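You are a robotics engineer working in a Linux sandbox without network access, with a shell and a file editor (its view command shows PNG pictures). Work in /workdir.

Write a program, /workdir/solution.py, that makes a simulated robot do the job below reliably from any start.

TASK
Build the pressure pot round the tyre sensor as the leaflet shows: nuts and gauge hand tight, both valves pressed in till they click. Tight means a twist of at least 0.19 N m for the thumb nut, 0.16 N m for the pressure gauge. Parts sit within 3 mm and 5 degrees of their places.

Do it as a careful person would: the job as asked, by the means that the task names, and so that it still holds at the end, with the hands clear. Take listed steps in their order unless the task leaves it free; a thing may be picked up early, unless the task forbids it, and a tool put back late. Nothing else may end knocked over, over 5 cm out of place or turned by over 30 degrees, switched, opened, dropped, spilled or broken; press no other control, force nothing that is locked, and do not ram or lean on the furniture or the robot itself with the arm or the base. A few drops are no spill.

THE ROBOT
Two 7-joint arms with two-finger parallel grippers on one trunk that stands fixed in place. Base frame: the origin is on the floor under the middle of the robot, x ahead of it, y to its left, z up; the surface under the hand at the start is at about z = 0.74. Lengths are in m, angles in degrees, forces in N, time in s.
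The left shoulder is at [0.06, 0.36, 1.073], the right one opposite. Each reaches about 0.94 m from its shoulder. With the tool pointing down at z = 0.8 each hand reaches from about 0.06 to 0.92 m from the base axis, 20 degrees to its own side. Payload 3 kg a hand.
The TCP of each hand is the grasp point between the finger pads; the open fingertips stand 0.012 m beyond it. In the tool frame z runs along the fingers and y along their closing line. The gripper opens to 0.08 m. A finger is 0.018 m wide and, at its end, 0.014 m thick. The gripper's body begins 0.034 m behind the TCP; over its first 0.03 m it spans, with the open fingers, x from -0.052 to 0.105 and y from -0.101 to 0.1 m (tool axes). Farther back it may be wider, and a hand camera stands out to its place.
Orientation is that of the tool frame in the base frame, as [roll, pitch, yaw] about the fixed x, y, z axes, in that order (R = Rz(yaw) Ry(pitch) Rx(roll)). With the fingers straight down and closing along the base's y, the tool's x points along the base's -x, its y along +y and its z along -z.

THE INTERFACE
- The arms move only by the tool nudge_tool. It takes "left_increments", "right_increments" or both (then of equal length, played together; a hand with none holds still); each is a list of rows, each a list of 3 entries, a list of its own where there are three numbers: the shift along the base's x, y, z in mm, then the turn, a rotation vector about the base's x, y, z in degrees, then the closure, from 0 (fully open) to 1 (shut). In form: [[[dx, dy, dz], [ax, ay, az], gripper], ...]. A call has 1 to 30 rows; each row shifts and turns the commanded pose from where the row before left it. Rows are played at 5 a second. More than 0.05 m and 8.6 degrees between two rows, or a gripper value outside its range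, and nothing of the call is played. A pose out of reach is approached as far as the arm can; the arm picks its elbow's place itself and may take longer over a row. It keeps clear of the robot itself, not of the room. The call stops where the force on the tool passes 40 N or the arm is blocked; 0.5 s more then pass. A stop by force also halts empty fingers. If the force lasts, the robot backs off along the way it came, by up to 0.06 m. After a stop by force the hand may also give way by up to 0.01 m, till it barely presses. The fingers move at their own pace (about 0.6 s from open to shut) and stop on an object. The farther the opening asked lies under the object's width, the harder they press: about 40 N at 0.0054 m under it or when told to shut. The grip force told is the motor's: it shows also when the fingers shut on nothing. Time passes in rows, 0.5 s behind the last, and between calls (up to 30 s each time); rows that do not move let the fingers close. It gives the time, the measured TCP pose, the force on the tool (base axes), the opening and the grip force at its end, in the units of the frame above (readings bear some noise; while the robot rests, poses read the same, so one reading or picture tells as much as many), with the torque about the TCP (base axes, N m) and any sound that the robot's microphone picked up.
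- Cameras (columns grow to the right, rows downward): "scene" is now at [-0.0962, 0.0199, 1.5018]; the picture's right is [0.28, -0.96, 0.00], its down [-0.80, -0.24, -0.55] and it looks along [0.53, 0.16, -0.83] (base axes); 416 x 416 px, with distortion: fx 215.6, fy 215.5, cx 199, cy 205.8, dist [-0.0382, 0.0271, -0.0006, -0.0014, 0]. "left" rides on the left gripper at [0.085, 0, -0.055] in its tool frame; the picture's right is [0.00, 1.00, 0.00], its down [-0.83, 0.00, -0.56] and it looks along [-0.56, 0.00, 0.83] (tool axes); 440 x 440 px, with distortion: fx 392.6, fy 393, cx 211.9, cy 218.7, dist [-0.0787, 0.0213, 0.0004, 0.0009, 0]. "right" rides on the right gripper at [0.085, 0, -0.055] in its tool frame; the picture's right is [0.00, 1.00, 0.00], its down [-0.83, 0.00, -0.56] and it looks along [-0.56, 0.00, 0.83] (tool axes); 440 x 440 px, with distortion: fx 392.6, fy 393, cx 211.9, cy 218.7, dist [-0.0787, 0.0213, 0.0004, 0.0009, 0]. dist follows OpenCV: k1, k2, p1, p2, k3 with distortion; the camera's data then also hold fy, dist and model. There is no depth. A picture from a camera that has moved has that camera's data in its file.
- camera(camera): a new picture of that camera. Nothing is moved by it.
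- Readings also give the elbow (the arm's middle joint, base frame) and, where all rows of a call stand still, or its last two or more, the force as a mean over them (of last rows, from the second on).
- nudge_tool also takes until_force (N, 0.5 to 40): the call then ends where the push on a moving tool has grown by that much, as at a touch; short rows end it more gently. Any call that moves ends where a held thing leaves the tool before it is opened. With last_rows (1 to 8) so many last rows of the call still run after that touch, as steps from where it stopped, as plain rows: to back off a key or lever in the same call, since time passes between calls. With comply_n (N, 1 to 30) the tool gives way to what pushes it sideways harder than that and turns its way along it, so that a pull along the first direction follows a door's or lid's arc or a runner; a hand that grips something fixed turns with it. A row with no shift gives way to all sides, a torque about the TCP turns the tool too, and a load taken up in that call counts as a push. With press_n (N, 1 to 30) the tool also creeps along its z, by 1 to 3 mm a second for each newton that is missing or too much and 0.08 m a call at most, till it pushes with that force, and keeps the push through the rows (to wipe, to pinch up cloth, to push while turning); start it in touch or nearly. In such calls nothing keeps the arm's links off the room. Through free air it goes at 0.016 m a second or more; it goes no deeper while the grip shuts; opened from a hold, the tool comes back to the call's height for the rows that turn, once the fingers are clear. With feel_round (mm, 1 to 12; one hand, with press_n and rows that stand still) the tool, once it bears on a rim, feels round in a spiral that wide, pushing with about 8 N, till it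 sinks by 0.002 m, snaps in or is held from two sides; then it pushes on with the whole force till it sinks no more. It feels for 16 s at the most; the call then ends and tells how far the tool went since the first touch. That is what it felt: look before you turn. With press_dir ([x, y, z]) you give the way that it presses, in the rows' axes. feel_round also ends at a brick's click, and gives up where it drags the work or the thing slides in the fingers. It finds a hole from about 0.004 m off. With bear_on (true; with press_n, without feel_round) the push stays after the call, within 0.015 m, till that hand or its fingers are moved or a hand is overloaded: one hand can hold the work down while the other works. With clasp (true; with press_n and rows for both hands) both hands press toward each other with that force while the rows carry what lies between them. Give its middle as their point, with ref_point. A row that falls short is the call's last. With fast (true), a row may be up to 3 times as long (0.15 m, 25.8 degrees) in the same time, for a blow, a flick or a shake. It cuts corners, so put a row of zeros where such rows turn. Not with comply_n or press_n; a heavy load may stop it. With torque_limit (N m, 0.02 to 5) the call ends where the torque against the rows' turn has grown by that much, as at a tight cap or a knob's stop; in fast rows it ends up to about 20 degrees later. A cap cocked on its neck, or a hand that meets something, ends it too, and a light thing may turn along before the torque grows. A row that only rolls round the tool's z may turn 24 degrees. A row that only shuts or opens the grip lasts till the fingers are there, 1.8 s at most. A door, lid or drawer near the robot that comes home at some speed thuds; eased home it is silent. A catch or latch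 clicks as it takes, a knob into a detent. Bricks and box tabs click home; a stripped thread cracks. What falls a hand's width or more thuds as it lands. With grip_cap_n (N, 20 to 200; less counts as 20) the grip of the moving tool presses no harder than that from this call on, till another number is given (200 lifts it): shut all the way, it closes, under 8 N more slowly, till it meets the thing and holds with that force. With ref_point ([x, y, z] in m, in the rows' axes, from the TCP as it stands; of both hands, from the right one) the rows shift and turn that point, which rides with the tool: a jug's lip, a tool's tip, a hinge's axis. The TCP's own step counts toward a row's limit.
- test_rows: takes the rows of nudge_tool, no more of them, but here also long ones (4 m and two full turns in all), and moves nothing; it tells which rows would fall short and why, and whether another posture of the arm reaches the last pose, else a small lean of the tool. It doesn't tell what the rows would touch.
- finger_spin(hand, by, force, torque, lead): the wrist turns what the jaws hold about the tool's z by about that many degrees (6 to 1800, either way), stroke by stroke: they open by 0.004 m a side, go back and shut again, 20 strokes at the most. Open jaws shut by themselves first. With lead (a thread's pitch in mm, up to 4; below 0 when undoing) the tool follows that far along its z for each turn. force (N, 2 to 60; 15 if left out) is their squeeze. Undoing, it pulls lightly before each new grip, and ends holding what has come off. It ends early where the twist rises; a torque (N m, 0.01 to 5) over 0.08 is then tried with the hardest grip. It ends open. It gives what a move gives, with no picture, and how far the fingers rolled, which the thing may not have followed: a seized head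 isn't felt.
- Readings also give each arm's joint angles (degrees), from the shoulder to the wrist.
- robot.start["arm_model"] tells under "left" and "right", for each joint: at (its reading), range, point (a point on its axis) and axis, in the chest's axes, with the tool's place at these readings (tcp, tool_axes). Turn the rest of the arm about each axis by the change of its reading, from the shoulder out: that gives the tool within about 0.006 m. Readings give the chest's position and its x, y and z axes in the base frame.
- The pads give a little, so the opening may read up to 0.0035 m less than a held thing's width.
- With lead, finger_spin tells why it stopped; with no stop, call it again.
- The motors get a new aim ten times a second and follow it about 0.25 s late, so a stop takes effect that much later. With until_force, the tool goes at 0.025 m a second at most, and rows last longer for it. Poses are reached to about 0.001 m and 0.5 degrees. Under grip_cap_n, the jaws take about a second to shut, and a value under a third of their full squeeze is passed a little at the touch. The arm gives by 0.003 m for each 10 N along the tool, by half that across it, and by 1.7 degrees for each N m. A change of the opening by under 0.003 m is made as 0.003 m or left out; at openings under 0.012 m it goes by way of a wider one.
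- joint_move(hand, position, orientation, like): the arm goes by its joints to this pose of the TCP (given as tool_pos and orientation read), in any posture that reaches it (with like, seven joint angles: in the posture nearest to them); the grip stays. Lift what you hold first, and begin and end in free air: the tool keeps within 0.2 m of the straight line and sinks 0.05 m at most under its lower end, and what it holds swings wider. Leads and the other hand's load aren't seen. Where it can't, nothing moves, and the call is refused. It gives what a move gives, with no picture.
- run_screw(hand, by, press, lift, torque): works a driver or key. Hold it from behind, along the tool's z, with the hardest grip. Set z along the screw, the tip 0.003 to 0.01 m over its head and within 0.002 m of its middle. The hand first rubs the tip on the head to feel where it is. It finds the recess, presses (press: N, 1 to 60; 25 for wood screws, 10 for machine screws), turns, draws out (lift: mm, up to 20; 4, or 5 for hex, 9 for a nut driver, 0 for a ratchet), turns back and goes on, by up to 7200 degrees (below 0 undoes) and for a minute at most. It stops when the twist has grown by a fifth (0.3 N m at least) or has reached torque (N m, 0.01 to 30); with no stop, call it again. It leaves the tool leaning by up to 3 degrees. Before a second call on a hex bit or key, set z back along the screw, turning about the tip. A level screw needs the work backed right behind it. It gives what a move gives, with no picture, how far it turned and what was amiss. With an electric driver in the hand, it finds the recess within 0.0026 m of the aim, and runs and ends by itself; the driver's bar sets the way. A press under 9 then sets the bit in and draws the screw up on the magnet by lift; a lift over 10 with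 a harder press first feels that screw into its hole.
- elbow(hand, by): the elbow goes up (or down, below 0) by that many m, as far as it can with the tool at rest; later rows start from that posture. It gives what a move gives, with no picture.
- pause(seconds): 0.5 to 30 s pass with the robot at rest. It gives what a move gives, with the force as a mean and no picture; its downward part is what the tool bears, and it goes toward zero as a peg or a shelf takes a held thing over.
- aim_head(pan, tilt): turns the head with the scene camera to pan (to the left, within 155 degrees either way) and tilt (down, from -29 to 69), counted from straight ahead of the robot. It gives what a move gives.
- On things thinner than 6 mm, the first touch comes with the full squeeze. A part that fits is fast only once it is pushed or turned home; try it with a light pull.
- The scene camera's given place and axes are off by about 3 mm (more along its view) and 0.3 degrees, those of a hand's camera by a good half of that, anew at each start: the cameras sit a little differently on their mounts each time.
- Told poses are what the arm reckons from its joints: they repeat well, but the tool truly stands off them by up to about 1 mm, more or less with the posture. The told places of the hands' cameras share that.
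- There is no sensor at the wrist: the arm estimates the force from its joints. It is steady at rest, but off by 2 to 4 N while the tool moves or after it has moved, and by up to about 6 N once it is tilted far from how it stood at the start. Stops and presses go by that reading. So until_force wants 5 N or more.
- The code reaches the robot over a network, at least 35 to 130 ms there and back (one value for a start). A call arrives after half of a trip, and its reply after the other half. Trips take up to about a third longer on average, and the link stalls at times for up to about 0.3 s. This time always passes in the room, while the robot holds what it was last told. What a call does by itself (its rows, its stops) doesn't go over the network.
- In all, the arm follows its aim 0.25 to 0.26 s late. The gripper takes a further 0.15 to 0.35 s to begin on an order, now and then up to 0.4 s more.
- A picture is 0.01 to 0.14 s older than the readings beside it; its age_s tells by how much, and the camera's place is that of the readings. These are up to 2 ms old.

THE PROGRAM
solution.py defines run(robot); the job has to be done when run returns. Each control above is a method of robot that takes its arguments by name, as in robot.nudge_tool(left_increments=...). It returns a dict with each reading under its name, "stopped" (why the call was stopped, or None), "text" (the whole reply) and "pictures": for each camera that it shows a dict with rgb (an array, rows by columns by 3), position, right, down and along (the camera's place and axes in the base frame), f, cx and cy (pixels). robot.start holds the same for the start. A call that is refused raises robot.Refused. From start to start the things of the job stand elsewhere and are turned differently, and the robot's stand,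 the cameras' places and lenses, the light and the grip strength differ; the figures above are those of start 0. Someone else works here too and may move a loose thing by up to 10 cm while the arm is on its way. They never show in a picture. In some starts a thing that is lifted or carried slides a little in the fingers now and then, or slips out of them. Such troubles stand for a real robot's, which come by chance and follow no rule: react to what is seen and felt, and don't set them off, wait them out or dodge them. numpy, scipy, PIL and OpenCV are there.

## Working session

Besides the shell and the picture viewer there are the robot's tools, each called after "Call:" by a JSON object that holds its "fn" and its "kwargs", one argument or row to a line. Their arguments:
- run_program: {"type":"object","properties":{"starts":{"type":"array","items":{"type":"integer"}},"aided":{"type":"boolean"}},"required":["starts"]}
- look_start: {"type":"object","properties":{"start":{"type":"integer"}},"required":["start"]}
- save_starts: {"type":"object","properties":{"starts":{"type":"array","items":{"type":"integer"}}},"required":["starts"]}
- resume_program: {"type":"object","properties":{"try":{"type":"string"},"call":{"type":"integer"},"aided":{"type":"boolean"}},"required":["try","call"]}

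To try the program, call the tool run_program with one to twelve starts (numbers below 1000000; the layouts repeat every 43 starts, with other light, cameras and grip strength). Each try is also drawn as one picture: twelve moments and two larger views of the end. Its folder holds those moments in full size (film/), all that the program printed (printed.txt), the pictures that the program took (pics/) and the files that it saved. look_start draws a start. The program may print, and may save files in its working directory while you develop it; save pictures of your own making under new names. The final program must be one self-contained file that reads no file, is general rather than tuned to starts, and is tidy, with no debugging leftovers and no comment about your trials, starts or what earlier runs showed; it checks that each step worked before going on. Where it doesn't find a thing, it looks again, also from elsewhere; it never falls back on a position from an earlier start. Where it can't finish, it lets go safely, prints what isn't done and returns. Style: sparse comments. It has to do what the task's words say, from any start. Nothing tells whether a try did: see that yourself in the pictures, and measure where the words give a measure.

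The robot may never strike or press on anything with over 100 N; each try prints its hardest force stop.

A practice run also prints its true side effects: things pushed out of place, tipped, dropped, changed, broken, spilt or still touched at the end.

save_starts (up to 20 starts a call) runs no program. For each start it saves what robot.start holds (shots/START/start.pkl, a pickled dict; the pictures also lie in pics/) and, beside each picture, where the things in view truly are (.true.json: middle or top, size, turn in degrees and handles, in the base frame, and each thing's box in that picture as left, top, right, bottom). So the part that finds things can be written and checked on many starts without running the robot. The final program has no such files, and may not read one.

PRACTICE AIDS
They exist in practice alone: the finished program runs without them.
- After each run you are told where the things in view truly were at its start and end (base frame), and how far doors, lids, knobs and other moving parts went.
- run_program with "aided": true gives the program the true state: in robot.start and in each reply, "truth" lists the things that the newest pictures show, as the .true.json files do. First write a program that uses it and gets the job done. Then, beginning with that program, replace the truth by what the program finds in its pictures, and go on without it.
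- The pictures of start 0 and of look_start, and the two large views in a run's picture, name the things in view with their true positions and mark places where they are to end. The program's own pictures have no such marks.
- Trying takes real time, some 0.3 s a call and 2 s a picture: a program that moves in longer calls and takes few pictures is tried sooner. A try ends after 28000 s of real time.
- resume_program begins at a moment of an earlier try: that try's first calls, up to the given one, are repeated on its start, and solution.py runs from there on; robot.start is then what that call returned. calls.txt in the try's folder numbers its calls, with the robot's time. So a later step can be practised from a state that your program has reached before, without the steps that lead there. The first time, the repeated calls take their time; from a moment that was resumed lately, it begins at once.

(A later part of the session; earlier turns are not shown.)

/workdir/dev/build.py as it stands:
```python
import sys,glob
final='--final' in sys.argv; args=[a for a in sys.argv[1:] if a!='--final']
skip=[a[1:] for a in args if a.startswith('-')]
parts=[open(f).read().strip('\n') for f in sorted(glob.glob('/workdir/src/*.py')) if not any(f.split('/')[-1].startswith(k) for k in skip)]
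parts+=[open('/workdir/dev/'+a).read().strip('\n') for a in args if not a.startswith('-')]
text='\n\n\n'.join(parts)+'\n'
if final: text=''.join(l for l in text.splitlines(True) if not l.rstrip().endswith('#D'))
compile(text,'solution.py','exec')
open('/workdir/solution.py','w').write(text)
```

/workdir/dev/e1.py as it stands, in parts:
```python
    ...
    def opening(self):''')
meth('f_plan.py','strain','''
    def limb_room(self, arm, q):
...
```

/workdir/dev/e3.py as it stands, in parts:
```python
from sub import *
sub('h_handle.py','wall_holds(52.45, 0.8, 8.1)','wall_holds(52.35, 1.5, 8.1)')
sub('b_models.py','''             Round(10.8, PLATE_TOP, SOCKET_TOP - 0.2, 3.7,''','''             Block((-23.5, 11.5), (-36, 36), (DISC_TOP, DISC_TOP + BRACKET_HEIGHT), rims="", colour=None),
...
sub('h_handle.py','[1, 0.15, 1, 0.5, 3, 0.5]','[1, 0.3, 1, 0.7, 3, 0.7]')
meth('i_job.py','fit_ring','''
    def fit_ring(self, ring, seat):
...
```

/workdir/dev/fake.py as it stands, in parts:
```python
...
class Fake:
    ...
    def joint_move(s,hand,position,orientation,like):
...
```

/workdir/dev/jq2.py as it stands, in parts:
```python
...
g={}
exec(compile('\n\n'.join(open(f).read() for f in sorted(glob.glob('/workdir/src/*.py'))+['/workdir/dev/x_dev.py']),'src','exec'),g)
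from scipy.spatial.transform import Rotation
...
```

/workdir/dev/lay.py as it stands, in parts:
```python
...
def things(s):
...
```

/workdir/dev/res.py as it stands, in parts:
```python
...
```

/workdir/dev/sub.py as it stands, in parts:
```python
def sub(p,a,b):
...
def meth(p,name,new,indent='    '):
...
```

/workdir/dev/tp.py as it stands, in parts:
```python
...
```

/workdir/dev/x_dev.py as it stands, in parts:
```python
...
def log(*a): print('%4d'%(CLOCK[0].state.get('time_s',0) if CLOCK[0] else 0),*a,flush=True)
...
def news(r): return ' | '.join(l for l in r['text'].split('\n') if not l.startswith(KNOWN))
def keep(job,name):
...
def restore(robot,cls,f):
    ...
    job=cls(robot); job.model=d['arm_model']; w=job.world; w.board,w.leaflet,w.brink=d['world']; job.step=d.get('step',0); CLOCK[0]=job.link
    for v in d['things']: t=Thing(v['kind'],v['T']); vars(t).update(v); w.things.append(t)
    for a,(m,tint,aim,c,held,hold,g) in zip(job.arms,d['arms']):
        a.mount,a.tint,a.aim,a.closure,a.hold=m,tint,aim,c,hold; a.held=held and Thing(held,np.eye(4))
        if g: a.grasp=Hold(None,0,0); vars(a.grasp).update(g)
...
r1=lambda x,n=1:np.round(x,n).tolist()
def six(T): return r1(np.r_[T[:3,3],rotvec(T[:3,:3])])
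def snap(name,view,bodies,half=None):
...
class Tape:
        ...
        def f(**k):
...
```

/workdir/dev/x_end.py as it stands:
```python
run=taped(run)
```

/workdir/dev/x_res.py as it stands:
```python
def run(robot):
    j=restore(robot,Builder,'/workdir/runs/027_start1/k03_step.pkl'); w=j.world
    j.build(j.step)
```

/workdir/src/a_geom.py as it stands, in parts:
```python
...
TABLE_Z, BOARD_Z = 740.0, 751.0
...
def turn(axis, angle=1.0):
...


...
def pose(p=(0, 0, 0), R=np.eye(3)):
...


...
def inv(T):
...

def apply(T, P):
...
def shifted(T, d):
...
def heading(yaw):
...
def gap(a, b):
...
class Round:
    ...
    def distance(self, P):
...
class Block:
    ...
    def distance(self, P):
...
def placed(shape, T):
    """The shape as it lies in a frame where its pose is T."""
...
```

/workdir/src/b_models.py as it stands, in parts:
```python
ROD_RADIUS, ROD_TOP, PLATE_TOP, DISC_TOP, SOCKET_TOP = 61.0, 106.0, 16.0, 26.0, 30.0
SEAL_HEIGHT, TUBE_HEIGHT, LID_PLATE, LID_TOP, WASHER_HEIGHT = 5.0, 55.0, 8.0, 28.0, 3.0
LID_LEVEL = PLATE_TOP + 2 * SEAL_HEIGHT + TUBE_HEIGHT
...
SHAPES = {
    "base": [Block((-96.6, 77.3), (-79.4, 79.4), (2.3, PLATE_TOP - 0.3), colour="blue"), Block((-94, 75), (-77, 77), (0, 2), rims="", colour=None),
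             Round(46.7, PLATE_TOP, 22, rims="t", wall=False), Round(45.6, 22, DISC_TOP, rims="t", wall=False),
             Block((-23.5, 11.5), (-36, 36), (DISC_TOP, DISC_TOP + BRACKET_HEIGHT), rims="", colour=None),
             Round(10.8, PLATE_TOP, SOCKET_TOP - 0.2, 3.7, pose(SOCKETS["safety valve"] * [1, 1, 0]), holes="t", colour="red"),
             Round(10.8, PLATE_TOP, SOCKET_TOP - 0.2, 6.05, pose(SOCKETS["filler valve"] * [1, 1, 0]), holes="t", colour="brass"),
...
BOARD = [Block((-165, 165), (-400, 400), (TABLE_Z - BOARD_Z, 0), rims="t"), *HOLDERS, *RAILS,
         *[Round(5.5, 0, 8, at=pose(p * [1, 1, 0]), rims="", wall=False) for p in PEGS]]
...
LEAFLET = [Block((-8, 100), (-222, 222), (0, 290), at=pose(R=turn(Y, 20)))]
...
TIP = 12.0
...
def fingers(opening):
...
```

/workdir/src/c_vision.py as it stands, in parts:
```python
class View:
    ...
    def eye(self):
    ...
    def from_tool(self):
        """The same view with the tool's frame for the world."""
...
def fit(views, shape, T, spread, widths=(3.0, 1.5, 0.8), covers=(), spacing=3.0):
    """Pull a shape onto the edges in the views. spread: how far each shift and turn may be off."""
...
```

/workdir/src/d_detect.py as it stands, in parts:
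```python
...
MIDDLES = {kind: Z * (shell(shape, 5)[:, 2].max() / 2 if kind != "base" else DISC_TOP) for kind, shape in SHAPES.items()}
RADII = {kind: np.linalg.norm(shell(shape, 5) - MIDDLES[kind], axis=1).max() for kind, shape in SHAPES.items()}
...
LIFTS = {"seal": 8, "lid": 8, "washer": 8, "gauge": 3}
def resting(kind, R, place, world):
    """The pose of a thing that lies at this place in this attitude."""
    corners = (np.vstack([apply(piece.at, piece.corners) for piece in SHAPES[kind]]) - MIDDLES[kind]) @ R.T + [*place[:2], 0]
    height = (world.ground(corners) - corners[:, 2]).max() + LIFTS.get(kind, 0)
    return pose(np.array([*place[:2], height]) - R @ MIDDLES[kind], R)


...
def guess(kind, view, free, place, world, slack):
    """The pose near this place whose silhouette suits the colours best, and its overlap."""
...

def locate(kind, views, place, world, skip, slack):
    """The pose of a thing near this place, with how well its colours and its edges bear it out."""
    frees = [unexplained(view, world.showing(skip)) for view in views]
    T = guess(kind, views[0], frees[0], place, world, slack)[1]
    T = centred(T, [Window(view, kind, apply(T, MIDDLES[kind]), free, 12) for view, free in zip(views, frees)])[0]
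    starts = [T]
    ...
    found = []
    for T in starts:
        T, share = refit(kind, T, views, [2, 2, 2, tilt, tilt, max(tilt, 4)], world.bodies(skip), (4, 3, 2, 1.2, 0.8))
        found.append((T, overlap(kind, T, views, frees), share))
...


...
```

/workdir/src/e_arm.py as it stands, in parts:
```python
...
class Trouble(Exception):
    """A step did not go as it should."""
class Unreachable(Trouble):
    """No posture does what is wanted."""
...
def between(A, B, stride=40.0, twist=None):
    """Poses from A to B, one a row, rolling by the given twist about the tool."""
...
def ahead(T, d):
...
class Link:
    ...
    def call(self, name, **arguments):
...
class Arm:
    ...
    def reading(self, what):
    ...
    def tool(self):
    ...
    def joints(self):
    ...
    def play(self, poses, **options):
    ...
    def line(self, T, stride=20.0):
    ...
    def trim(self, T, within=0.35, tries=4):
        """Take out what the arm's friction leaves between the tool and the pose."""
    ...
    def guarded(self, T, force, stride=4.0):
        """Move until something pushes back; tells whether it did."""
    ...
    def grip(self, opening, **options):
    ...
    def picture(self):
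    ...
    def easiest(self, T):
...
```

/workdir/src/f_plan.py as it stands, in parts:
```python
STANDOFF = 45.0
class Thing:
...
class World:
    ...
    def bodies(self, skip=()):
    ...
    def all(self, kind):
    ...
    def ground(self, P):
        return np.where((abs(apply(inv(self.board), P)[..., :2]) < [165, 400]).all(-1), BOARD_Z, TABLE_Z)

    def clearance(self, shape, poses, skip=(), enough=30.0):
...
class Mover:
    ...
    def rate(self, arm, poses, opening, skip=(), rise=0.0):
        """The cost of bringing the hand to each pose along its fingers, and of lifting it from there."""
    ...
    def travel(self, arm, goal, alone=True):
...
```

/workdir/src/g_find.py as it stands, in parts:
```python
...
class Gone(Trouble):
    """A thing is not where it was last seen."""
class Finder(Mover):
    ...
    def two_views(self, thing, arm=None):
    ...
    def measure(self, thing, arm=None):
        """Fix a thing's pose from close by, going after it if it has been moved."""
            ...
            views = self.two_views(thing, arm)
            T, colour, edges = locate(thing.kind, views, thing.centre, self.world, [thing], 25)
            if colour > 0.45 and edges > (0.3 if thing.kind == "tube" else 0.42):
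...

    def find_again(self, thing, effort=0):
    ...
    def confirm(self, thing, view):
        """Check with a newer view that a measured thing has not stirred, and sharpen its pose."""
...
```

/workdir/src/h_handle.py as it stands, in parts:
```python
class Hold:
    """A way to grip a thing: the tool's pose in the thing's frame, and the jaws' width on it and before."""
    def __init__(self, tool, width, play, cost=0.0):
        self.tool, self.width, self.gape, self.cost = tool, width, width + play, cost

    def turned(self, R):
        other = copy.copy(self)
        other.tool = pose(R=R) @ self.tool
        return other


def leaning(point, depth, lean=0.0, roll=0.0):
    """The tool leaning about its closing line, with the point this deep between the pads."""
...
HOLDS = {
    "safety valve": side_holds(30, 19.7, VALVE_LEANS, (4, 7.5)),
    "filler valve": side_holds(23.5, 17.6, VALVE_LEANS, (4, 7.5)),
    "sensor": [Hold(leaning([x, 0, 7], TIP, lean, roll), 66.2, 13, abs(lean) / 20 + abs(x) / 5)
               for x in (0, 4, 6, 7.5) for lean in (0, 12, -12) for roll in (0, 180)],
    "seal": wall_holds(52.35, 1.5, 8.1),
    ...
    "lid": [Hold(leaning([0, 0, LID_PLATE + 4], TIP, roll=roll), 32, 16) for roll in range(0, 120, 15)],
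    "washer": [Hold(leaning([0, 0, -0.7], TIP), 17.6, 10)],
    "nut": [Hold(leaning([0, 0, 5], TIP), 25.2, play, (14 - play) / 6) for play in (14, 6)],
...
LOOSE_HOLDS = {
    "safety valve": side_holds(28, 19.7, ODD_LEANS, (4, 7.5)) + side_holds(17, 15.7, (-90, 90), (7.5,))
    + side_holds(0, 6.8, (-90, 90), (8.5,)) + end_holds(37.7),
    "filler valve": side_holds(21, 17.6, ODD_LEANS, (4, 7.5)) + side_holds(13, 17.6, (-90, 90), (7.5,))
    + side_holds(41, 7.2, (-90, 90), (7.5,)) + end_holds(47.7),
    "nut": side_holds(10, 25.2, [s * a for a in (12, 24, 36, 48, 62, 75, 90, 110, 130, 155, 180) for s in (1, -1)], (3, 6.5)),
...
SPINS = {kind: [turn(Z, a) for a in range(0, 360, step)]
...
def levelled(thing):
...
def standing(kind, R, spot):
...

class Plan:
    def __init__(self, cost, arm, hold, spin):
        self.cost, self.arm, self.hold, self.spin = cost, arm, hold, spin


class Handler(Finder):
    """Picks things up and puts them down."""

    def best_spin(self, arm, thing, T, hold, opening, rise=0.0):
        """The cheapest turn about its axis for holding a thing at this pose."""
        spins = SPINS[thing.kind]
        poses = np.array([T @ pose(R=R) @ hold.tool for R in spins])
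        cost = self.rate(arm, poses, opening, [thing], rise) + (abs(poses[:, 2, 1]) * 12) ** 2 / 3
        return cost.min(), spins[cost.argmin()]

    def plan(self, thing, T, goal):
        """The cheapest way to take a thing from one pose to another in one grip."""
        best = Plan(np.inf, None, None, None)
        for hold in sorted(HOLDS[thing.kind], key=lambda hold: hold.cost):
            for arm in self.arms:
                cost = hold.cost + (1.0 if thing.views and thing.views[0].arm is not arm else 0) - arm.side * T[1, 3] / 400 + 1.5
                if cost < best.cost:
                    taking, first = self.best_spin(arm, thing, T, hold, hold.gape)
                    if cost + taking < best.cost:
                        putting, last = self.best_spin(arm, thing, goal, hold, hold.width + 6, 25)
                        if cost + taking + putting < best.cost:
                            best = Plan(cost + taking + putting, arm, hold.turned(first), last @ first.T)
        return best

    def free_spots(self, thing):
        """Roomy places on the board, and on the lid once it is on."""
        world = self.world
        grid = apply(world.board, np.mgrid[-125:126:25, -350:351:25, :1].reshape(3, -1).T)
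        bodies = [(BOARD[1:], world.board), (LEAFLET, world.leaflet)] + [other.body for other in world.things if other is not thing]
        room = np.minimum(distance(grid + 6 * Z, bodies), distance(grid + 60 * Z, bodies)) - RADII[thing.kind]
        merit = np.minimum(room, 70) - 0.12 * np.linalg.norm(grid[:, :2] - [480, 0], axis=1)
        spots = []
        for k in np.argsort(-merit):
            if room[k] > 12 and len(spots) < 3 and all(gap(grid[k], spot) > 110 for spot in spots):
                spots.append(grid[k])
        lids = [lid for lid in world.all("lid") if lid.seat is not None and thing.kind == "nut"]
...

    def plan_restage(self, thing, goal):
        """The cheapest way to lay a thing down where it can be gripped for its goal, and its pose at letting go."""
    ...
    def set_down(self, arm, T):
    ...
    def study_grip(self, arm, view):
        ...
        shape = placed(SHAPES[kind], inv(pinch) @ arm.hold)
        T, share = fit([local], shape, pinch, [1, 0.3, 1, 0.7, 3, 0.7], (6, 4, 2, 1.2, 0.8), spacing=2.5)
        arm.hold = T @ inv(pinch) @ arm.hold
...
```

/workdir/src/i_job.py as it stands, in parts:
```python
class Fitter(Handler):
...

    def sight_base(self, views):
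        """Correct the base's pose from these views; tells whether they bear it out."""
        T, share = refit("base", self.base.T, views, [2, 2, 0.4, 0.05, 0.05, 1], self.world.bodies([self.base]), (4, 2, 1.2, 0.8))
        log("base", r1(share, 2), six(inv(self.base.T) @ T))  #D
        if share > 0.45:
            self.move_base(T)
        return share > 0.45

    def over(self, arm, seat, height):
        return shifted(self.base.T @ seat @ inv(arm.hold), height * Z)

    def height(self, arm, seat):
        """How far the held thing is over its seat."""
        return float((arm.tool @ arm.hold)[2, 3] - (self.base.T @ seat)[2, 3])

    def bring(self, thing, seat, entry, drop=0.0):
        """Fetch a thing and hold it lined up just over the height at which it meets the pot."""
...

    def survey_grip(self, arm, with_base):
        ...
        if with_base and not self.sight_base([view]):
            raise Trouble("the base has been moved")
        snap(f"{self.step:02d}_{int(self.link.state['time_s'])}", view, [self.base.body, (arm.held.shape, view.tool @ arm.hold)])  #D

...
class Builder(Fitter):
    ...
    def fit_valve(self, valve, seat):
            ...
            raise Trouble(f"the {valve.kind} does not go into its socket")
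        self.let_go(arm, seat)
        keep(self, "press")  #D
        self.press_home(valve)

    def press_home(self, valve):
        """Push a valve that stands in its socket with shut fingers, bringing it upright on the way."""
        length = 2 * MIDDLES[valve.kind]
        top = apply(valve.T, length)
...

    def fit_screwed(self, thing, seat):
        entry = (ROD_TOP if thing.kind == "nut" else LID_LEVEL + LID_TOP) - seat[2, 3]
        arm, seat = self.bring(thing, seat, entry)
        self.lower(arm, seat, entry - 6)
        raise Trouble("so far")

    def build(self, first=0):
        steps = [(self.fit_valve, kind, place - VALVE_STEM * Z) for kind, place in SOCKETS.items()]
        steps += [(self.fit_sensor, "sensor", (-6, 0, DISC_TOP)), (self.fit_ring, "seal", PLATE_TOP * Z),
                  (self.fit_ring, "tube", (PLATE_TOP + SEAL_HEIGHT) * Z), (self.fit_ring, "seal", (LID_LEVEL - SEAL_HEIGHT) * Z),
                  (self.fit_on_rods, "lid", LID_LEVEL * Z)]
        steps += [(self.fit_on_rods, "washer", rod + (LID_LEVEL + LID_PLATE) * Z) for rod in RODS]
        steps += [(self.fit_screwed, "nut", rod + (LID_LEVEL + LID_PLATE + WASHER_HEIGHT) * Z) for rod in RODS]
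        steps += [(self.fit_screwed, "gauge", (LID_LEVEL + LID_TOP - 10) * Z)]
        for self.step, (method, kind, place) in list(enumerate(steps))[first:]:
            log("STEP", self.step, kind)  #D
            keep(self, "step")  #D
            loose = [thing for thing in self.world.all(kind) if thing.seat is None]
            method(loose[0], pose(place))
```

View /workdir/v/m.jpg

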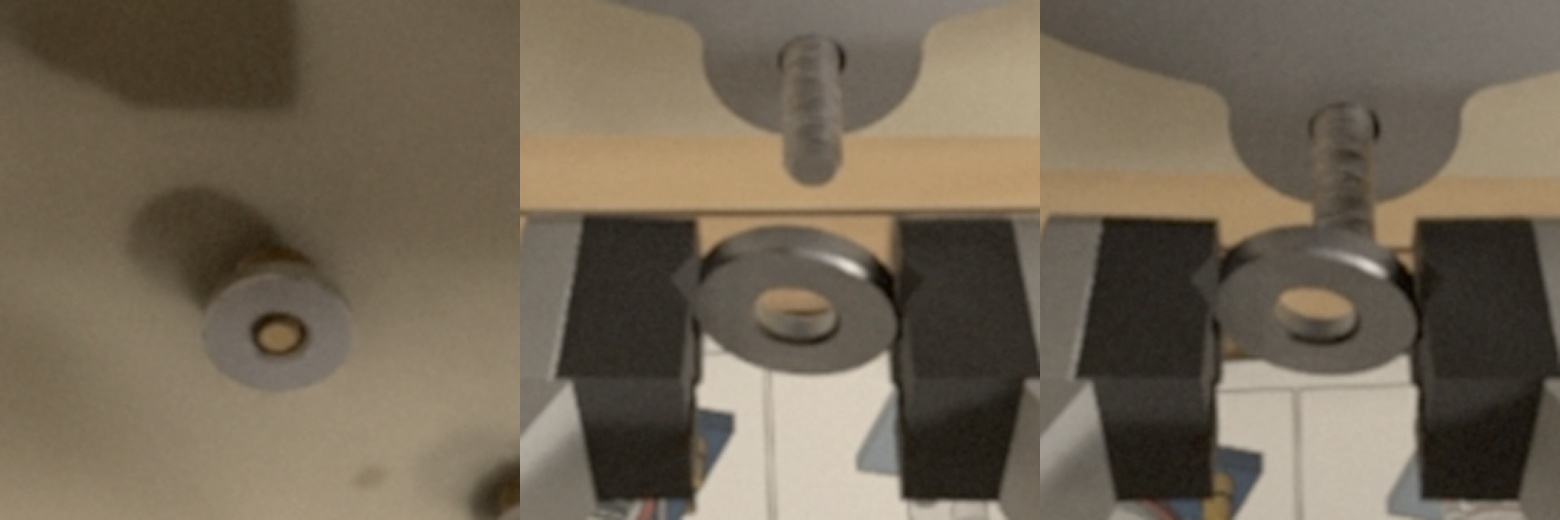

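```bash
cd /workdir/dev; cat > e4.py <<'E'
from sub import *
meth('i_job.py','sight_base','''
    def sight_base(self, views):
        """Correct the base's pose from these views; tells whether they bear it out."""
        lids = [thing for thing in self.fitted if thing.kind == "lid"]
        middle = pose(MIDDLES["base"])
        shape = placed(self.base.shape + [piece for lid in lids for piece in placed(lid.shape, lid.seat)], inv(middle))
        T, share = fit(views, shape, self.base.T @ middle, [2, 2, 0.4, 0.05, 0.05, 1], (4, 2, 1.2, 0.8),
                       self.world.bodies([self.base, *lids]), 2.0)
        log("base", r1(share, 2), six(inv(self.base.T) @ T @ inv(middle)))  #D
        if share > 0.45:
            self.move_base(T @ inv(middle))
        return share > 0.45
''')
sub('h_handle.py','[1, 0.3, 1, 0.7, 3, 0.7]','[1, 0.3, 1, 6 if kind == "washer" else 0.7, 3, 0.7]')
sub('i_job.py','''        self.let_go(arm, seat)
        self.inspect(thing, arm)

    def fit_screwed''','''        self.let_go(arm, seat)
        off, share = self.inspect(thing, arm)
        if thing.kind == "lid":
            thing.seat = seat @ off
            self.move_base(self.base.T)

    def fit_screwed''')
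sub('i_job.py','''snap(f"{self.step:02d}_{int(self.link.state['time_s'])}", view, [self.base.body, (arm.held.shape, view.tool @ arm.hold)])''','''snap(f"{self.step:02d}_{int(self.link.state['time_s'])}", view, [self.base.body, *[t.body for t in self.fitted], (arm.held.shape, view.tool @ arm.hold)])''')
sub('i_job.py','''        self.lower(arm, seat, entry - 6)
        raise''','''        self.lower(arm, seat, entry - 6)
        self.survey_grip(arm, True)
        keep(self, "touch")  #D
        raise''')
sub('/workdir/dev/x_dev.py',"a.held=held and","a.aim=aim if np.linalg.norm(aim[:3,3]-a.tool[:3,3])<2 else (print('REPLAY OFF',a.name,six(inv(aim)@a.tool)),a.tool)[1]; a.held=held and")
sub('/workdir/dev/x_dev.py',"t=Thing(v['kind'],v['T']); vars","t=Thing(v['kind'],v['T']); v.pop('shape',0); vars")
E
python3 e4.py && python3 res.py 028 k07_step
```

```text
try 028_start1 call 312 time 524.5 ['312 524.7 s camera']
```

Call:
{"fn": "resume_program", "kwargs": {
  "try": "028_start1",
  "call": 312
}}

```text
start 1: the program ran to its end; ended at 547 s after 14 calls; force stops 0; side effects: pot washer1 is still touched; picture: runs/029_start1/film.png
truly, at the start (base frame, m): pot base middle [0.637, 0.066, 0.804], turned -91.0 degrees; sealed tyre sensor middle [0.563, 0.219, 0.764], turned 65.0 degrees; rubber seal middle [0.735, 0.395, 0.761], turned -91.0 degrees; pot tube middle [0.718, 0.233, 0.778], turned 6.0 degrees; rubber seal middle [0.585, 0.397, 0.761], turned -91.0 degrees; pot lid middle [0.733, -0.125, 0.773], turned -91.0 degrees; thick washer middle [0.61, -0.084, 0.76], turned -91.0 degrees; thick washer middle [0.61, -0.139, 0.76], turned -91.0 degrees; thick washer middle [0.609, -0.194, 0.76], turned -91.0 degrees; thumb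 nut middle [0.498, -0.248, 0.758], turned 89.0 degrees; thumb nut middle [0.517, -0.007, 0.758], turned 40.0 degrees; thumb nut middle [0.652, -0.307, 0.758], turned 127.0 degrees; pressure gauge middle [0.739, -0.265, 0.776], turned -91.0 degrees; filler valve middle [0.497, -0.315, 0.76], turned 36.0 degrees; safety valve middle [0.57, -0.209, 0.76], turned 27.0 degrees; beige parts board middle [0.647, 0.066, 0.753], turned -91.0 degrees
truly, at the end (base frame, m): pot base middle [0.637, 0.066, 0.804], turned -91.0 degrees; sealed tyre sensor middle [0.563, 0.219, 0.764], turned 65.0 degrees; rubber seal middle [0.735, 0.395, 0.761], turned -91.0 degrees; pot tube middle [0.646, 0.065, 0.799], turned 0.0 degrees; rubber seal middle [0.646, 0.066, 0.769], turned -127.0 degrees; pot lid middle [0.655, 0.065, 0.841], turned -91.0 degrees; thick washer middle [0.709, 0.064, 0.868], turned -147.0 degrees; thumb nut middle [0.498, -0.249, 0.758], turned 89.0 degrees; thumb nut middle [0.517, -0.007, 0.758], turned 40.0 degrees; filler valve middle [0.568, 0.122, 0.798], turned 143.0 degrees; safety valve middle [0.568, 0.012, 0.788], turned -98.0 degrees; beige parts board middle [0.647, 0.066, 0.753], turned -91.0 degrees; pressure pot leaflet middle [0.983, 0.063, 0.873], turned -86.0 degrees
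REPLAY OFF left [-0.3, 0.5, -4.3, 0.0, 0.2, -0.1]
 523 STEP 7 washer
 543 fetched right 2.3 open 16.3 [0.0, 0.0, 11.3, 90.0, -155.9, -0.0]
 546 grip 0.54 [-0.7, 0.3, 0.1, 0.6, -1.0, -0.0] 16.3
 546 base 0.23 [0.1, -0.6, -0.8, -0.0, 0.0, 0.3]
CRASH Trouble('the base has been moved') survey_grip:1551 < bring:1538 < fit_on_rods:1684 < build:1712 < run:1770 < run:1759
```

```bash
cd /workdir/dev
cat > e5.py <<'E'
from sub import *
meth('i_job.py','fit_screwed','''
    def fit_screwed(self, thing, seat):
        entry = (ROD_TOP if thing.kind == "nut" else LID_LEVEL + LID_TOP) - seat[2, 3]
        arm, seat = self.bring(thing, seat, entry, wound=True)
        self.lower(arm, seat, entry - 6)
        self.survey_grip(arm, True)
        def tell(what, reply):
            log(what, r1(apply(inv(self.base.T @ seat), (arm.tool @ arm.hold)[:3, 3])), r1(arm.reading("force")), r1(arm.reading("torque")[2], 2), r1(arm.joints[6]), r1(arm.opening), news(reply))
        while arm.joints[6] < arm.chain.high[6] - 80:
            tell("roll", arm.play([arm.aim @ pose(R=turn(Z, 23 * k)) for k in (1, 2, 3)], press_n=5))
        tell("pull", arm.play(between(arm.aim, shifted(arm.aim, 4 * Z), 1), until_force=6))
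        arm.play([arm.aim], press_n=3)
        for k in range(7):
            reply = self.link.call("finger_spin", hand=arm.name, by=1800 if k else 360, lead=1.0, torque=0.26)
            arm.aim = arm.tool
            tell("spin", reply)
            snap(f"{self.step:02d}_spin{k}", arm.picture(), [])
            if self.height(arm, seat) < 0:
                break
        raise Trouble("so far")
''')
sub('i_job.py','def bring(self, thing, seat, entry, drop=0.0):','def bring(self, thing, seat, entry, drop=0.0, wound=False):')
sub('i_job.py','''        if thing.kind == "lid":
            T = self.over(arm, seat, entry + 50)''','''        if wound:
            seat = seat @ pose(R=turn(Z, arm.easiest(self.over(arm, seat, entry))[6] - arm.chain.low[6] - 25))
        if thing.kind == "lid":
            T = self.over(arm, seat, entry + 50)''')
E
python3 e5.py && python3 res.py 027 k03_step
```

```text
try 027_start1 call 170 time 325.1 ['170 325.2 s camera']
```

Call:
{"fn": "resume_program", "kwargs": {
  "try": "027_start1",
  "call": 170
}}

```text
start 1: the program ran to its end; ended at 400 s after 50 calls; force stops 0; side effects: none; picture: runs/030_start1/film.png
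truly, at the start (base frame, m): pot base middle [0.637, 0.066, 0.804], turned -91.0 degrees; sealed tyre sensor middle [0.563, 0.219, 0.764], turned 65.0 degrees; rubber seal middle [0.735, 0.395, 0.761], turned -91.0 degrees; pot tube middle [0.718, 0.233, 0.778], turned 6.0 degrees; rubber seal middle [0.585, 0.397, 0.761], turned -91.0 degrees; pot lid middle [0.733, -0.125, 0.773], turned -91.0 degrees; thick washer middle [0.61, -0.084, 0.76], turned -91.0 degrees; thick washer middle [0.61, -0.139, 0.76], turned -91.0 degrees; thick washer middle [0.609, -0.194, 0.76], turned -91.0 degrees; thumb nut middle [0.498, -0.248, 0.758], turned 89.0 degrees; thumb nut middle [0.517, -0.007, 0.758], turned 40.0 degrees; thumb nut middle [0.652, -0.307, 0.758], turned 127.0 degrees; pressure gauge middle [0.739, -0.265, 0.776], turned -91.0 degrees; filler valve middle [0.497, -0.315, 0.76], turned 36.0 degrees; safety valve middle [0.57, -0.209, 0.76], turned 27.0 degrees; beige parts board middle [0.647, 0.066, 0.753], turned -91.0 degrees
truly, at the end (base frame, m): pot base middle [0.637, 0.066, 0.804], turned -91.0 degrees; sealed tyre sensor middle [0.563, 0.219, 0.764], turned 65.0 degrees; rubber seal middle [0.735, 0.395, 0.761], turned -91.0 degrees; pot tube middle [0.703, 0.2, 0.778], turned 4.0 degrees; rubber seal middle [0.647, 0.065, 0.769], turned -127.0 degrees; pot lid middle [0.733, -0.125, 0.773], turned -91.0 degrees; thick washer middle [0.61, -0.139, 0.76], turned -91.0 degrees; thick washer middle [0.609, -0.194, 0.76], turned -91.0 degrees; thumb nut middle [0.498, -0.249, 0.758], turned 89.0 degrees; thumb nut middle [0.517, -0.007, 0.758], turned 40.0 degrees; thumb nut middle [0.652, -0.307, 0.758], turned 127.0 degrees; pressure gauge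 middle [0.739, -0.265, 0.776], turned -91.0 degrees; filler valve middle [0.568, 0.122, 0.798], turned 143.0 degrees; safety valve middle [0.568, 0.012, 0.788], turned -98.0 degrees; beige parts board middle [0.647, 0.066, 0.753], turned -91.0 degrees; pressure pot leaflet middle [0.983, 0.063, 0.873], turned -86.0 degrees
 326 STEP 3 seal
 345 fetched left 4.2 open 5.8 [51.2, -10.9, 13.5, 139.9, 113.3, 0.0]
 349 grip 0.84 [-0.1, 0.6, -0.3, 0.3, 0.7, -0.0] 5.8
 349 base 0.73 [0.6, 0.2, 0.4, 0.1, -0.0, -0.0]
 351 grip 0.84 [0.1, 0.0, -0.1, 0.0, 0.0, 0.0] 5.8
 351 base 0.74 [0.0, 0.2, 0.0, 0.1, -0.0, 0.0]
 360 lower False [-0.5, 0.3, 12.4] [-0.6, 0.8, 0.1]
 360 grip 0.74 [0.1, -0.0, -0.1, -0.1, 0.0, 0.1] 5.8
 360 base 0.77 [0.1, 0.0, -0.1, 0.0, 0.1, -0.1]
 365 lower True [-0.2, -0.4, 10.4] [-1.3, 1.0, 1.1]
 365 grip 0.75 [0.0, -0.0, -0.0, -0.1, 0.0, 0.0] 5.8
 365 base 0.74 [-0.2, -0.1, -0.0, -0.0, 0.1, -0.0]
 376 base 0.73 [-0.6, -0.2, -0.5, -0.1, -0.1, 0.1]
 376 inspect 0.72 [0.2, -0.4, 0.2, -0.5, 0.4, -0.0]
 376 STEP 4 tube
 397 fetched left 2.0 open 4.6 [25.7, 44.6, 54.0, 46.6, 173.9, 0.0]
 399 heard thud
CRASH Slipped('the tube slipped out of the fingers') play:876 < follow:885 < travel:1095 < bring:1539 < fit_ring:1674 < build:1726
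```

```bash
cd /workdir/dev; python3 tp.py 030 386 401 | cut -c1-330; echo; python3 tp.py 028 386 395 | cut -c1-200
```

```text
388.6 nudge_ l (15, [-0.2, 29.4, -28.5], [7.0, -2.0, 120.0], 80.0)  [742.8, 278.9, 849.4] F [-0.3, 0.0, 0.6] Tz -0.14 w 80.0 0.0 
388.6 camera left
390.3 nudge_ l (1, [0.0, 0.0, 0.0], [0.0, 0.0, 0.0], 18.1)  [742.8, 278.9, 849.5] F [-0.3, 0.3, -0.1] Tz -0.13 w 18.1 0.0 
391.1 nudge_ l (1, [-0.0, -0.0, -8.1], [-0.0, 0.0, -0.0], 18.1)  [743.1, 278.8, 840.9] F [0.2, 0.3, 0.7] Tz -0.02 w 18.1 0.0 
393.7 nudge_ l (10, [-0.1, 0.0, -37.0], [0.0, -0.0, -0.0], 18.1) {'until_force': 9} [742.4, 279.4, 803.9] F [-0.8, 0.0, 0.0] Tz -0.23 w 18.1 0.0 
394.6 nudge_ l (1, [0.1, -1.1, 0.4], [-0.0, 0.0, 0.0], 18.1)  [742.8, 278.1, 804.2] F [-1.0, 0.2, -0.3] Tz -0.22 w 18.1 0.1 
395.8 nudge_ l (1, [0.0, 0.0, 0.0], [0.0, 0.0, 0.0], 0.0)  [742.7, 277.9, 804.3] F [-0.3, -0.4, 0.1] Tz -0.2 w 4.6 37.2 
397.2 nudge_ l (4, [0.0, 0.0, 30.0], [-0.0, -0.0, -0.0], 0.0)  [742.9, 278.1, 834.6] F [-1.9, 1.2, -0.2] Tz -0.1 w 4.6 36.4 
399.5 nudge_ l (11, [-70.2, -166.6, 85.0], [0.0, -0.0, -1.0], 0.0)  [709.9, 199.7, 949.8] F [-0.9, 0.3, -0.1] Tz -0.09 w 0.0 27.5 heard: thud | stopped in row 7 (left hand): the held thing left the tool; the commanded pose is now the measured one

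386.7 nudge_ l (10, [-0.0, 0.0, -37.0], [0.0, 0.0, -0.0], 18.1) {'until_force': 9} [736.8, 280.9, 803.6] F [-1.2, 0.4, 0.6] Tz -0.04 w 18.1 0.0 
387.6 nudge_ l (1, [0.5, -0.5, 0.6], [-0.0, -0.0, 0.0], 18.1)  [737.2, 280.5, 804.0] F [-1.6, 1.5, 0.6] Tz -0.01 w 18.1 0.1 
388.4 nudge_ l (1, [0.3, -0.3, 0.3], [0.0, 0.0, 0.0], 18.1)  [737.3, 280.6, 804.3] F [-1.3, 1.5, 0.7] Tz -0.02 w 18.1 0.0 
389.6 nudge_ l (1, [0.0, 0.0, 0.0], [0.0, 0.0, 0.0], 0.0)  [737.4, 280.3, 804.4] F [-0.2, 0.2, 1.6] Tz -0.08 w 5.8 37.1 
391.1 nudge_ l (4, [0.0, 0.0, 30.0], [-0.0, -0.0, -0.0], 0.0)  [737.7, 280.3, 834.3] F [0.7, 0.5, -1.0] Tz 0.01 w 5.8 37.3 
394.1 nudge_ l (11, [-66.4, -169.5, 84.6], [0.0, 0.0, -7.0], 0.0)  [671.0, 110.9, 919.2] F [-1.3, 1.3, -0.4] Tz -0.25 w 5.8 36.6 
394.1 camera left
```

```bash
cd /workdir/dev; cat > e6.py <<'E'
from sub import *
# the ground knows the pot
sub('f_plan.py','''        return np.where((abs(apply(inv(self.board), P)[..., :2]) < [165, 400]).all(-1), BOARD_Z, TABLE_Z)
''','''        """The height of the broad surface under each point."""
        level = np.where((abs(apply(inv(self.board), P)[..., :2]) < [165, 400]).all(-1), BOARD_Z, TABLE_Z)
        for thing in self.things:
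            if thing.kind == "base" or thing.kind == "lid" and thing.seat is not None:
                for piece in thing.shape[:3:2] if thing.kind == "base" else thing.shape[:1]:
                    top = apply(thing.T, piece.corners)[:, 2].max()
                    over = distance(P * [1, 1, 0] + (top - 1) * Z, [([piece], thing.T)]) < 0
                    level = np.where(over, np.maximum(level, top), level)
        return level
''')
sub('d_detect.py','''    height = (world.ground(corners) - corners[:, 2]).max() + LIFTS.get(kind, 0)
''','''    ground = BOARD_Z if kind == "base" else world.ground(corners)
    height = (ground - corners[:, 2]).max()
    height = max(height, BOARD_Z - corners[:, 2].min() + LIFTS[kind]) if kind in LIFTS else height
''')
sub('d_detect.py','def locate(kind, views, place, world, skip, slack):','def locate(kind, views, last, world, skip, slack):')
sub('d_detect.py','''"""The pose of a thing near this place, with''','''"""The pose of a thing near its last one, with''')
sub('d_detect.py','''    T = guess(kind, views[0], frees[0], place, world, slack)[1]
''','''    T = guess(kind, views[0], frees[0], apply(last, MIDDLES[kind]), world, slack)[1]
''')
sub('d_detect.py','    for T in starts:\n','    for T in starts + [last]:\n')
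sub('g_find.py','locate(thing.kind, views, thing.centre, self.world','locate(thing.kind, views, thing.T, self.world')
sub('h_handle.py','''[Hold(leaning([0, 0, -0.7], TIP), 17.6, 10)]''','''[Hold(leaning([0, 0, z], TIP), 17.6, 10, 1 + z) for z in (-0.7, 0.6)]''')
meth('h_handle.py','plan_restage','''
    def takes(self, thing):
        """All the ways to get hold of a thing, as plans, the cheapest first."""
        plans = []
        for hold in HOLDS[thing.kind] + LOOSE_HOLDS.get(thing.kind, []):
            for arm in self.arms:
                cost, spin = self.best_spin(arm, thing, thing.T, hold, hold.gape)
                if np.isfinite(cost):
                    plans.append(Plan(cost + hold.cost, arm, hold, spin))
        return sorted(plans, key=lambda plan: plan.cost)

    def plan_restage(self, thing, goal, takes):
        """The cheapest way to lay a thing down where it can be gripped for its goal, and its pose at letting go."""
        kind = thing.kind
        lying = "valve" in kind
        tips = (0, 12, -12, 24, -24) if lying or kind == "nut" else (0,)
        best, final, onward = Plan(np.inf, None, None, None), None, {}
        for number, spot in enumerate(self.free_spots(thing)):
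            options = [(yaw, side, tip) for yaw in range(0, 360, 30) for side in ((90, -90) if lying else (0,)) for tip in tips]
            poses = np.array([standing(kind, turn(Z, yaw) @ turn(Y, side + tip), spot) for yaw, side, tip in options])
            for take in takes[:30]:
                if take.cost + 1 > best.cost:
                    break
                total = take.cost + number / 3 + self.rate(take.arm, poses @ take.hold.tool, take.hold.width + 6, [thing], 25)
                total += np.array([abs(tip) * (0.6 if spot[2] > BOARD_Z + 5 else 0.15) for _, _, tip in options])
                for k in np.argsort(total)[:6]:
                    if total[k] + 1 > best.cost:
                        break
                    yaw, side, _ = options[k]
                    key = number, (yaw + side) % 360 if lying or kind in ("sensor", "lid") else 0
                    if key not in onward:
                        laid = standing(kind, turn(Z, yaw) @ turn(Y, side), spot)
                        onward[key] = 0 if goal is None else self.plan(thing, laid, goal).cost
                    if total[k] + onward[key] < best.cost:
                        best = Plan(total[k] + onward[key], take.arm, take.hold.turned(take.spin), None)
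                        final = poses[k] @ pose(R=take.spin.T)
        return best, final

    def put_away(self, arm, goal=None):
        """Lay down what the hand holds on a free spot."""
        _, final = self.plan_restage(arm.held, goal, [Plan(0, arm, arm.grasp, np.eye(3) @ arm.spin)])
        if final is None:
            raise Unreachable(f"there is no place to put the {arm.held.kind} down")
        self.set_down(arm, final)
''')
E
echo
```

```text
(no output)
```

```bash
cd /workdir/dev; python3 - <<'E'
s=open('e6.py').read(); open('e6.py','w').write(s[:s.index("meth('h_handle.py','plan_restage'")])
E
python3 e6.py; cat > e7.py <<'E'
from sub import *
sub('h_handle.py','''
    def turned(self, R):
        other = copy.copy(self)
        other.tool = pose(R=R) @ self.tool
        return other
''','')
s=open('/workdir/src/h_handle.py').read()
s=s[:s.index('class Plan:')]+'''class Plan:
    """Which hand takes a thing in which hold, turned how far about the thing's axis."""

    def __init__(self, cost=np.inf, arm=None, hold=None, spin=np.eye(3)):
        self.cost, self.arm, self.hold, self.spin = cost, arm, hold, spin


class Handler(Finder):
    """Picks things up and puts them down."""

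    def holder(self, thing):
        return next((arm for arm in self.arms if arm.held is thing), None)

    def rate_spins(self, arm, thing, T, hold, opening, rise=0.0):
        """For each turn of a thing about its axis, the cost of holding it at this pose."""
        poses = np.array([T @ pose(R=R) @ hold.tool for R in SPINS[thing.kind]])
        return self.rate(arm, poses, opening, [thing], rise) + (abs(poses[:, 2, 1]) * 12) ** 2 / 3

    def plan_take(self, arm, thing, T, hold):
        cost = self.rate_spins(arm, thing, T, hold, hold.gape)
        return Plan(cost.min() + hold.cost, arm, hold, SPINS[thing.kind][cost.argmin()])

    def plan(self, thing, T, goal):
        """The cheapest way to take a thing from one pose to another in one grip."""
        best = Plan()
        for hold in sorted(HOLDS[thing.kind], key=lambda hold: hold.cost):
            for arm in self.arms:
                bias = (1.0 if thing.views and thing.views[0].arm is not arm else 0) - arm.side * T[1, 3] / 400 + 1.5
                if bias + hold.cost < best.cost:
                    plan = self.plan_take(arm, thing, T, hold)
                    plan.cost += bias
                    if plan.cost < best.cost:
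                        plan.cost += self.rate_spins(arm, thing, goal, hold, hold.width + 6, 25).min()
                        best = min(best, plan, key=lambda plan: plan.cost)
        return best

    def free_spots(self, thing):
        """Roomy places on the board, and on the lid once it is on."""
        world = self.world
        grid = apply(world.board, np.mgrid[-125:126:25, -350:351:25, :1].reshape(3, -1).T)
        bodies = [(BOARD[1:], world.board), (LEAFLET, world.leaflet)] + [other.body for other in world.things if other is not thing]
        room = np.minimum(distance(grid + 6 * Z, bodies), distance(grid + 60 * Z, bodies)) - RADII[thing.kind]
        merit = np.minimum(room, 70) - 0.12 * np.linalg.norm(grid[:, :2] - [480, 0], axis=1)
        spots = []
        for k in np.argsort(-merit):
            if room[k] > 12 and len(spots) < 3 and all(gap(grid[k], spot) > 110 for spot in spots):
                spots.append(grid[k])
        lids = [lid for lid in world.all("lid") if lid.seat is not None and thing.kind == "nut"]
        return spots + [apply(lid.T, 38 * heading(a) + LID_PLATE * Z) for lid in lids for a in (60, 180, 300)]

    def plan_restage(self, thing, takes, goal=None):
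        """The cheapest of these grips for laying a thing down where it can be taken for its goal, and its pose at letting go."""
        kind = thing.kind
        lying = "valve" in kind
        tips = (0, 12, -12, 24, -24) if lying or kind == "nut" else (0,)
        options = [(yaw, side, tip) for yaw in range(0, 360, 30) for side in ((90, -90) if lying else (0,)) for tip in tips]
        best, final, onward = Plan(), None, {}
        for number, spot in enumerate(self.free_spots(thing)):
            poses = np.array([standing(kind, turn(Z, yaw) @ turn(Y, side + tip), spot) for yaw, side, tip in options])
            for take in sorted(takes, key=lambda take: take.cost)[:30]:
                if not take.cost + 1 < best.cost:
                    break
                total = take.cost + number / 3 + self.rate(take.arm, poses @ take.hold.tool, take.hold.width + 6, [thing], 25)
                total += np.array([abs(tip) * (0.6 if spot[2] > BOARD_Z + 5 else 0.15) for _, _, tip in options])
                for k in np.argsort(total)[:6]:
                    if not total[k] + 1 < best.cost:
                        break
                    yaw, side, _ = options[k]
                    key = number, (yaw + side) % 360 if lying or kind in ("sensor", "lid") else 0
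                    if key not in onward:
                        laid = standing(kind, turn(Z, yaw) @ turn(Y, side), spot)
                        onward[key] = 1 if goal is None else self.plan(thing, laid, goal).cost
                    if total[k] + onward[key] < best.cost:
                        best, final = Plan(total[k] + onward[key], take.arm, take.hold, take.spin), poses[k]
        return best, final

    def fetch(self, thing, goal):
        """Get the thing into a hand so that it can be put at its goal."""
        for _ in range(8):
            if self.holder(thing):
                return self.holder(thing)
            try:
                self.measure(thing, self.plan(thing, levelled(thing), goal).arm)
                thing.T = levelled(thing)
                plan = self.plan(thing, thing.T, goal)
                if plan.cost > 9:
                    holds = HOLDS[thing.kind] + LOOSE_HOLDS.get(thing.kind, [])
                    takes = [self.plan_take(arm, thing, thing.T, hold) for hold in holds for arm in self.arms]
                    detour, final = self.plan_restage(thing, takes, goal)
                    log("restage", r1(plan.cost), r1(detour.cost), six(thing.T))  #D
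                    if detour.cost < plan.cost:
                        self.take(thing, detour)
                        self.set_down(detour.arm, final)
                        continue
                if not plan.arm:
                    raise Unreachable(f"there is no way to grip the {thing.kind}")
                self.take(thing, plan)
                log("fetched", plan.arm.name, r1(plan.cost), "open", r1(plan.arm.opening), six(plan.hold.tool))  #D
            except Gone as gone:
                print(gone)
                self.find_again(thing)
        raise Trouble(f"the {thing.kind} could not be picked up")

    def put_away(self, arm):
        _, final = self.plan_restage(arm.held, [Plan(0, arm, arm.grasp)])
        if final is None:
            raise Unreachable(f"there is no place to put the {arm.held.kind} down")
        self.set_down(arm, final)

    def set_down(self, arm, T):
        self.travel(arm, shifted(T @ inv(arm.hold), 20 * Z))
        self.study_grip(arm, arm.picture())
        goal = T @ inv(arm.hold)
        arm.line(shifted(goal, 6 * Z))
        arm.guarded(shifted(goal, -1.5 * Z), 5, 1.5)
        self.release(arm, arm.grasp.gape)

    def take(self, thing, plan):
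        arm, hold = plan.arm, plan.hold
        thing.T = thing.T @ pose(R=plan.spin)
        if arm.closure:
            arm.grip(80)
        self.travel(arm, ahead(thing.T @ hold.tool, -STANDOFF))
        self.confirm(thing, arm.picture())
        goal = thing.T @ hold.tool
        arm.grip(hold.gape)
        arm.line(ahead(goal, -STANDOFF + 8))
        if not arm.guarded(goal, 9):
            arm.trim(goal, 0.5, 2)
        elif np.linalg.norm(arm.tool[:3, 3] - goal[:3, 3]) < 2.5:
            arm.play([ahead(arm.aim, -1)])
        else:
            self.release(arm, hold.gape)
            raise Gone(f"the fingers met something on the way to the {thing.kind}")
        miss = (inv(arm.tool) @ goal)[:3, 3]
        arm.grip(0)
        if not hold.fits(arm.opening):
            self.release(arm, hold.gape)
            raise Gone(f"the fingers did not close on the {thing.kind}")
        self.world.things.remove(thing)
        arm.held, arm.hold, arm.grasp = thing, pose(miss * [1, 0, 1]) @ inv(hold.tool), hold
        arm.line(shifted(arm.aim, 30 * Z), 8)

    def release(self, arm, opening):
        """Let go and draw the hand back along its fingers."""
        thing, arm.held = arm.held, None
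        if thing:
            thing.T, thing.views = arm.tool @ arm.hold, []
            self.world.things.append(thing)
        if arm.tool[2, 3] > arm.aim[2, 3] + 0.8:
            arm.play([pose(arm.tool[:3, 3], arm.aim[:3, :3])])
        arm.grip(opening)
        arm.line(ahead(arm.aim, -14), 7)
        arm.line(ahead(arm.aim, 14 - STANDOFF))
        arm.grip(80)

    def study_grip(self, arm, view):
        """Measure how the thing really lies between the pads."""
        local, kind = view.from_tool(), arm.held.kind
        pinch = pose((0, 0, 6))
        shape = placed(SHAPES[kind], inv(pinch) @ arm.hold)
        spread = [1, 0.3, 1, 6 if kind == "washer" else 0.7, 3, 0.7]
        T, share = fit([local], shape, pinch, spread, (6, 4, 2, 1.2, 0.8), spacing=2.5)
        arm.hold = T @ inv(pinch) @ arm.hold
        return share
'''
open('/workdir/src/h_handle.py','w').write(s)
sub('h_handle.py','''width + play, cost
''','''width + play, cost

    def fits(self, opening):
        return self.width - 4.5 < opening < self.width + 2
''')
meth('i_job.py','bring','''
    def bring(self, thing, seat, entry, drop=0.0):
        """Fetch a thing and hold it lined up just over the height at which it meets the pot."""
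        goal = shifted(self.base.T @ seat, drop * Z)
        arm = self.fetch(thing, goal)
        cost = self.rate_spins(arm, thing, goal, arm.grasp, arm.grasp.width + 6, 25)
        if not np.isfinite(cost.min()):
            raise Unreachable(f"the {thing.kind} cannot be fitted in this hold")
        seat = seat @ pose(R=SPINS[thing.kind][cost.argmin()])
        if thing.kind in ("nut", "gauge"):
            seat = seat @ pose(R=turn(Z, arm.easiest(self.over(arm, seat, entry))[6] - arm.chain.low[6] - 25))
        if thing.kind == "lid":
            T = self.over(arm, seat, entry + 50)
            self.travel(arm, shifted(T, -70 * T[:3, 0]))
            self.survey_grip(arm, True)
        self.travel(arm, self.over(arm, seat, entry + 10))
        self.survey_grip(arm, thing.kind != "lid")
        arm.line(self.over(arm, seat, entry + 3))
        self.survey_grip(arm, thing.kind != "lid")
        arm.trim(self.over(arm, seat, entry + 3))
        return arm, seat
''')
sub('i_job.py',', entry, wound=True)',', entry)')
sub('i_job.py','''raise Trouble("the base has been moved")''','''raise Trouble("the base is not where it was")''')
sub('i_job.py','''            method(loose[0], pose(place))''','''            self.see_through(method, loose[0], pose(place))

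    def see_through(self, method, thing, seat):
        for attempt in range(6):
            try:
                if attempt:
                    self.recover(thing, attempt)
                return method(thing, seat)
            except Trouble as trouble:
                print(f"{thing.kind}: {trouble}")
                log("TROUBLE", where(trouble))  #D
        raise Trouble(f"the {thing.kind} could not be fitted")

    def recover(self, thing, attempt):
        """Get the hands clear and find out how things stand."""
        lost = False
        for arm in self.arms:
            arm.aim = arm.tool
            if arm.held and not arm.grasp.fits(arm.opening):
                self.release(arm, min(arm.opening + 8, 80))
                lost = True
            self.lift_clear(arm)
        if lost:
            thing.T = resting(thing.kind, np.eye(3), thing.centre, self.world)
            self.find_again(thing)
        self.check_base()
        if self.holder(thing) and attempt % 2 == 0:
            self.put_away(self.holder(thing))

    def lift_clear(self, arm):
        lowest = min(arm.aim[2, 3], (arm.aim @ arm.hold)[2, 3] if arm.held else np.inf)
        if lowest < BOARD_Z + ROD_TOP + 30:
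            arm.line(shifted(arm.aim, (BOARD_Z + ROD_TOP + 30 - lowest) * Z), 8)

    def check_base(self):
        arm = next((arm for arm in self.arms if arm.held), None)
        if not self.sight_base(self.two_views(self.base, arm)):
            self.measure(self.base, arm)
            self.move_base(self.base.T)''')
sub('i_job.py','raise Trouble("so far")','raise SystemError("so far")')
open('x_dev.py','a').write('''def where(e):
    import traceback; return ' < '.join(f.name for f in traceback.extract_tb(e.__traceback__)[::-1][:5])
''')
E
python3 e7.py && python3 res.py 027 k03_step
```

```text
try 027_start1 call 170 time 325.1 ['170 325.2 s camera']
```

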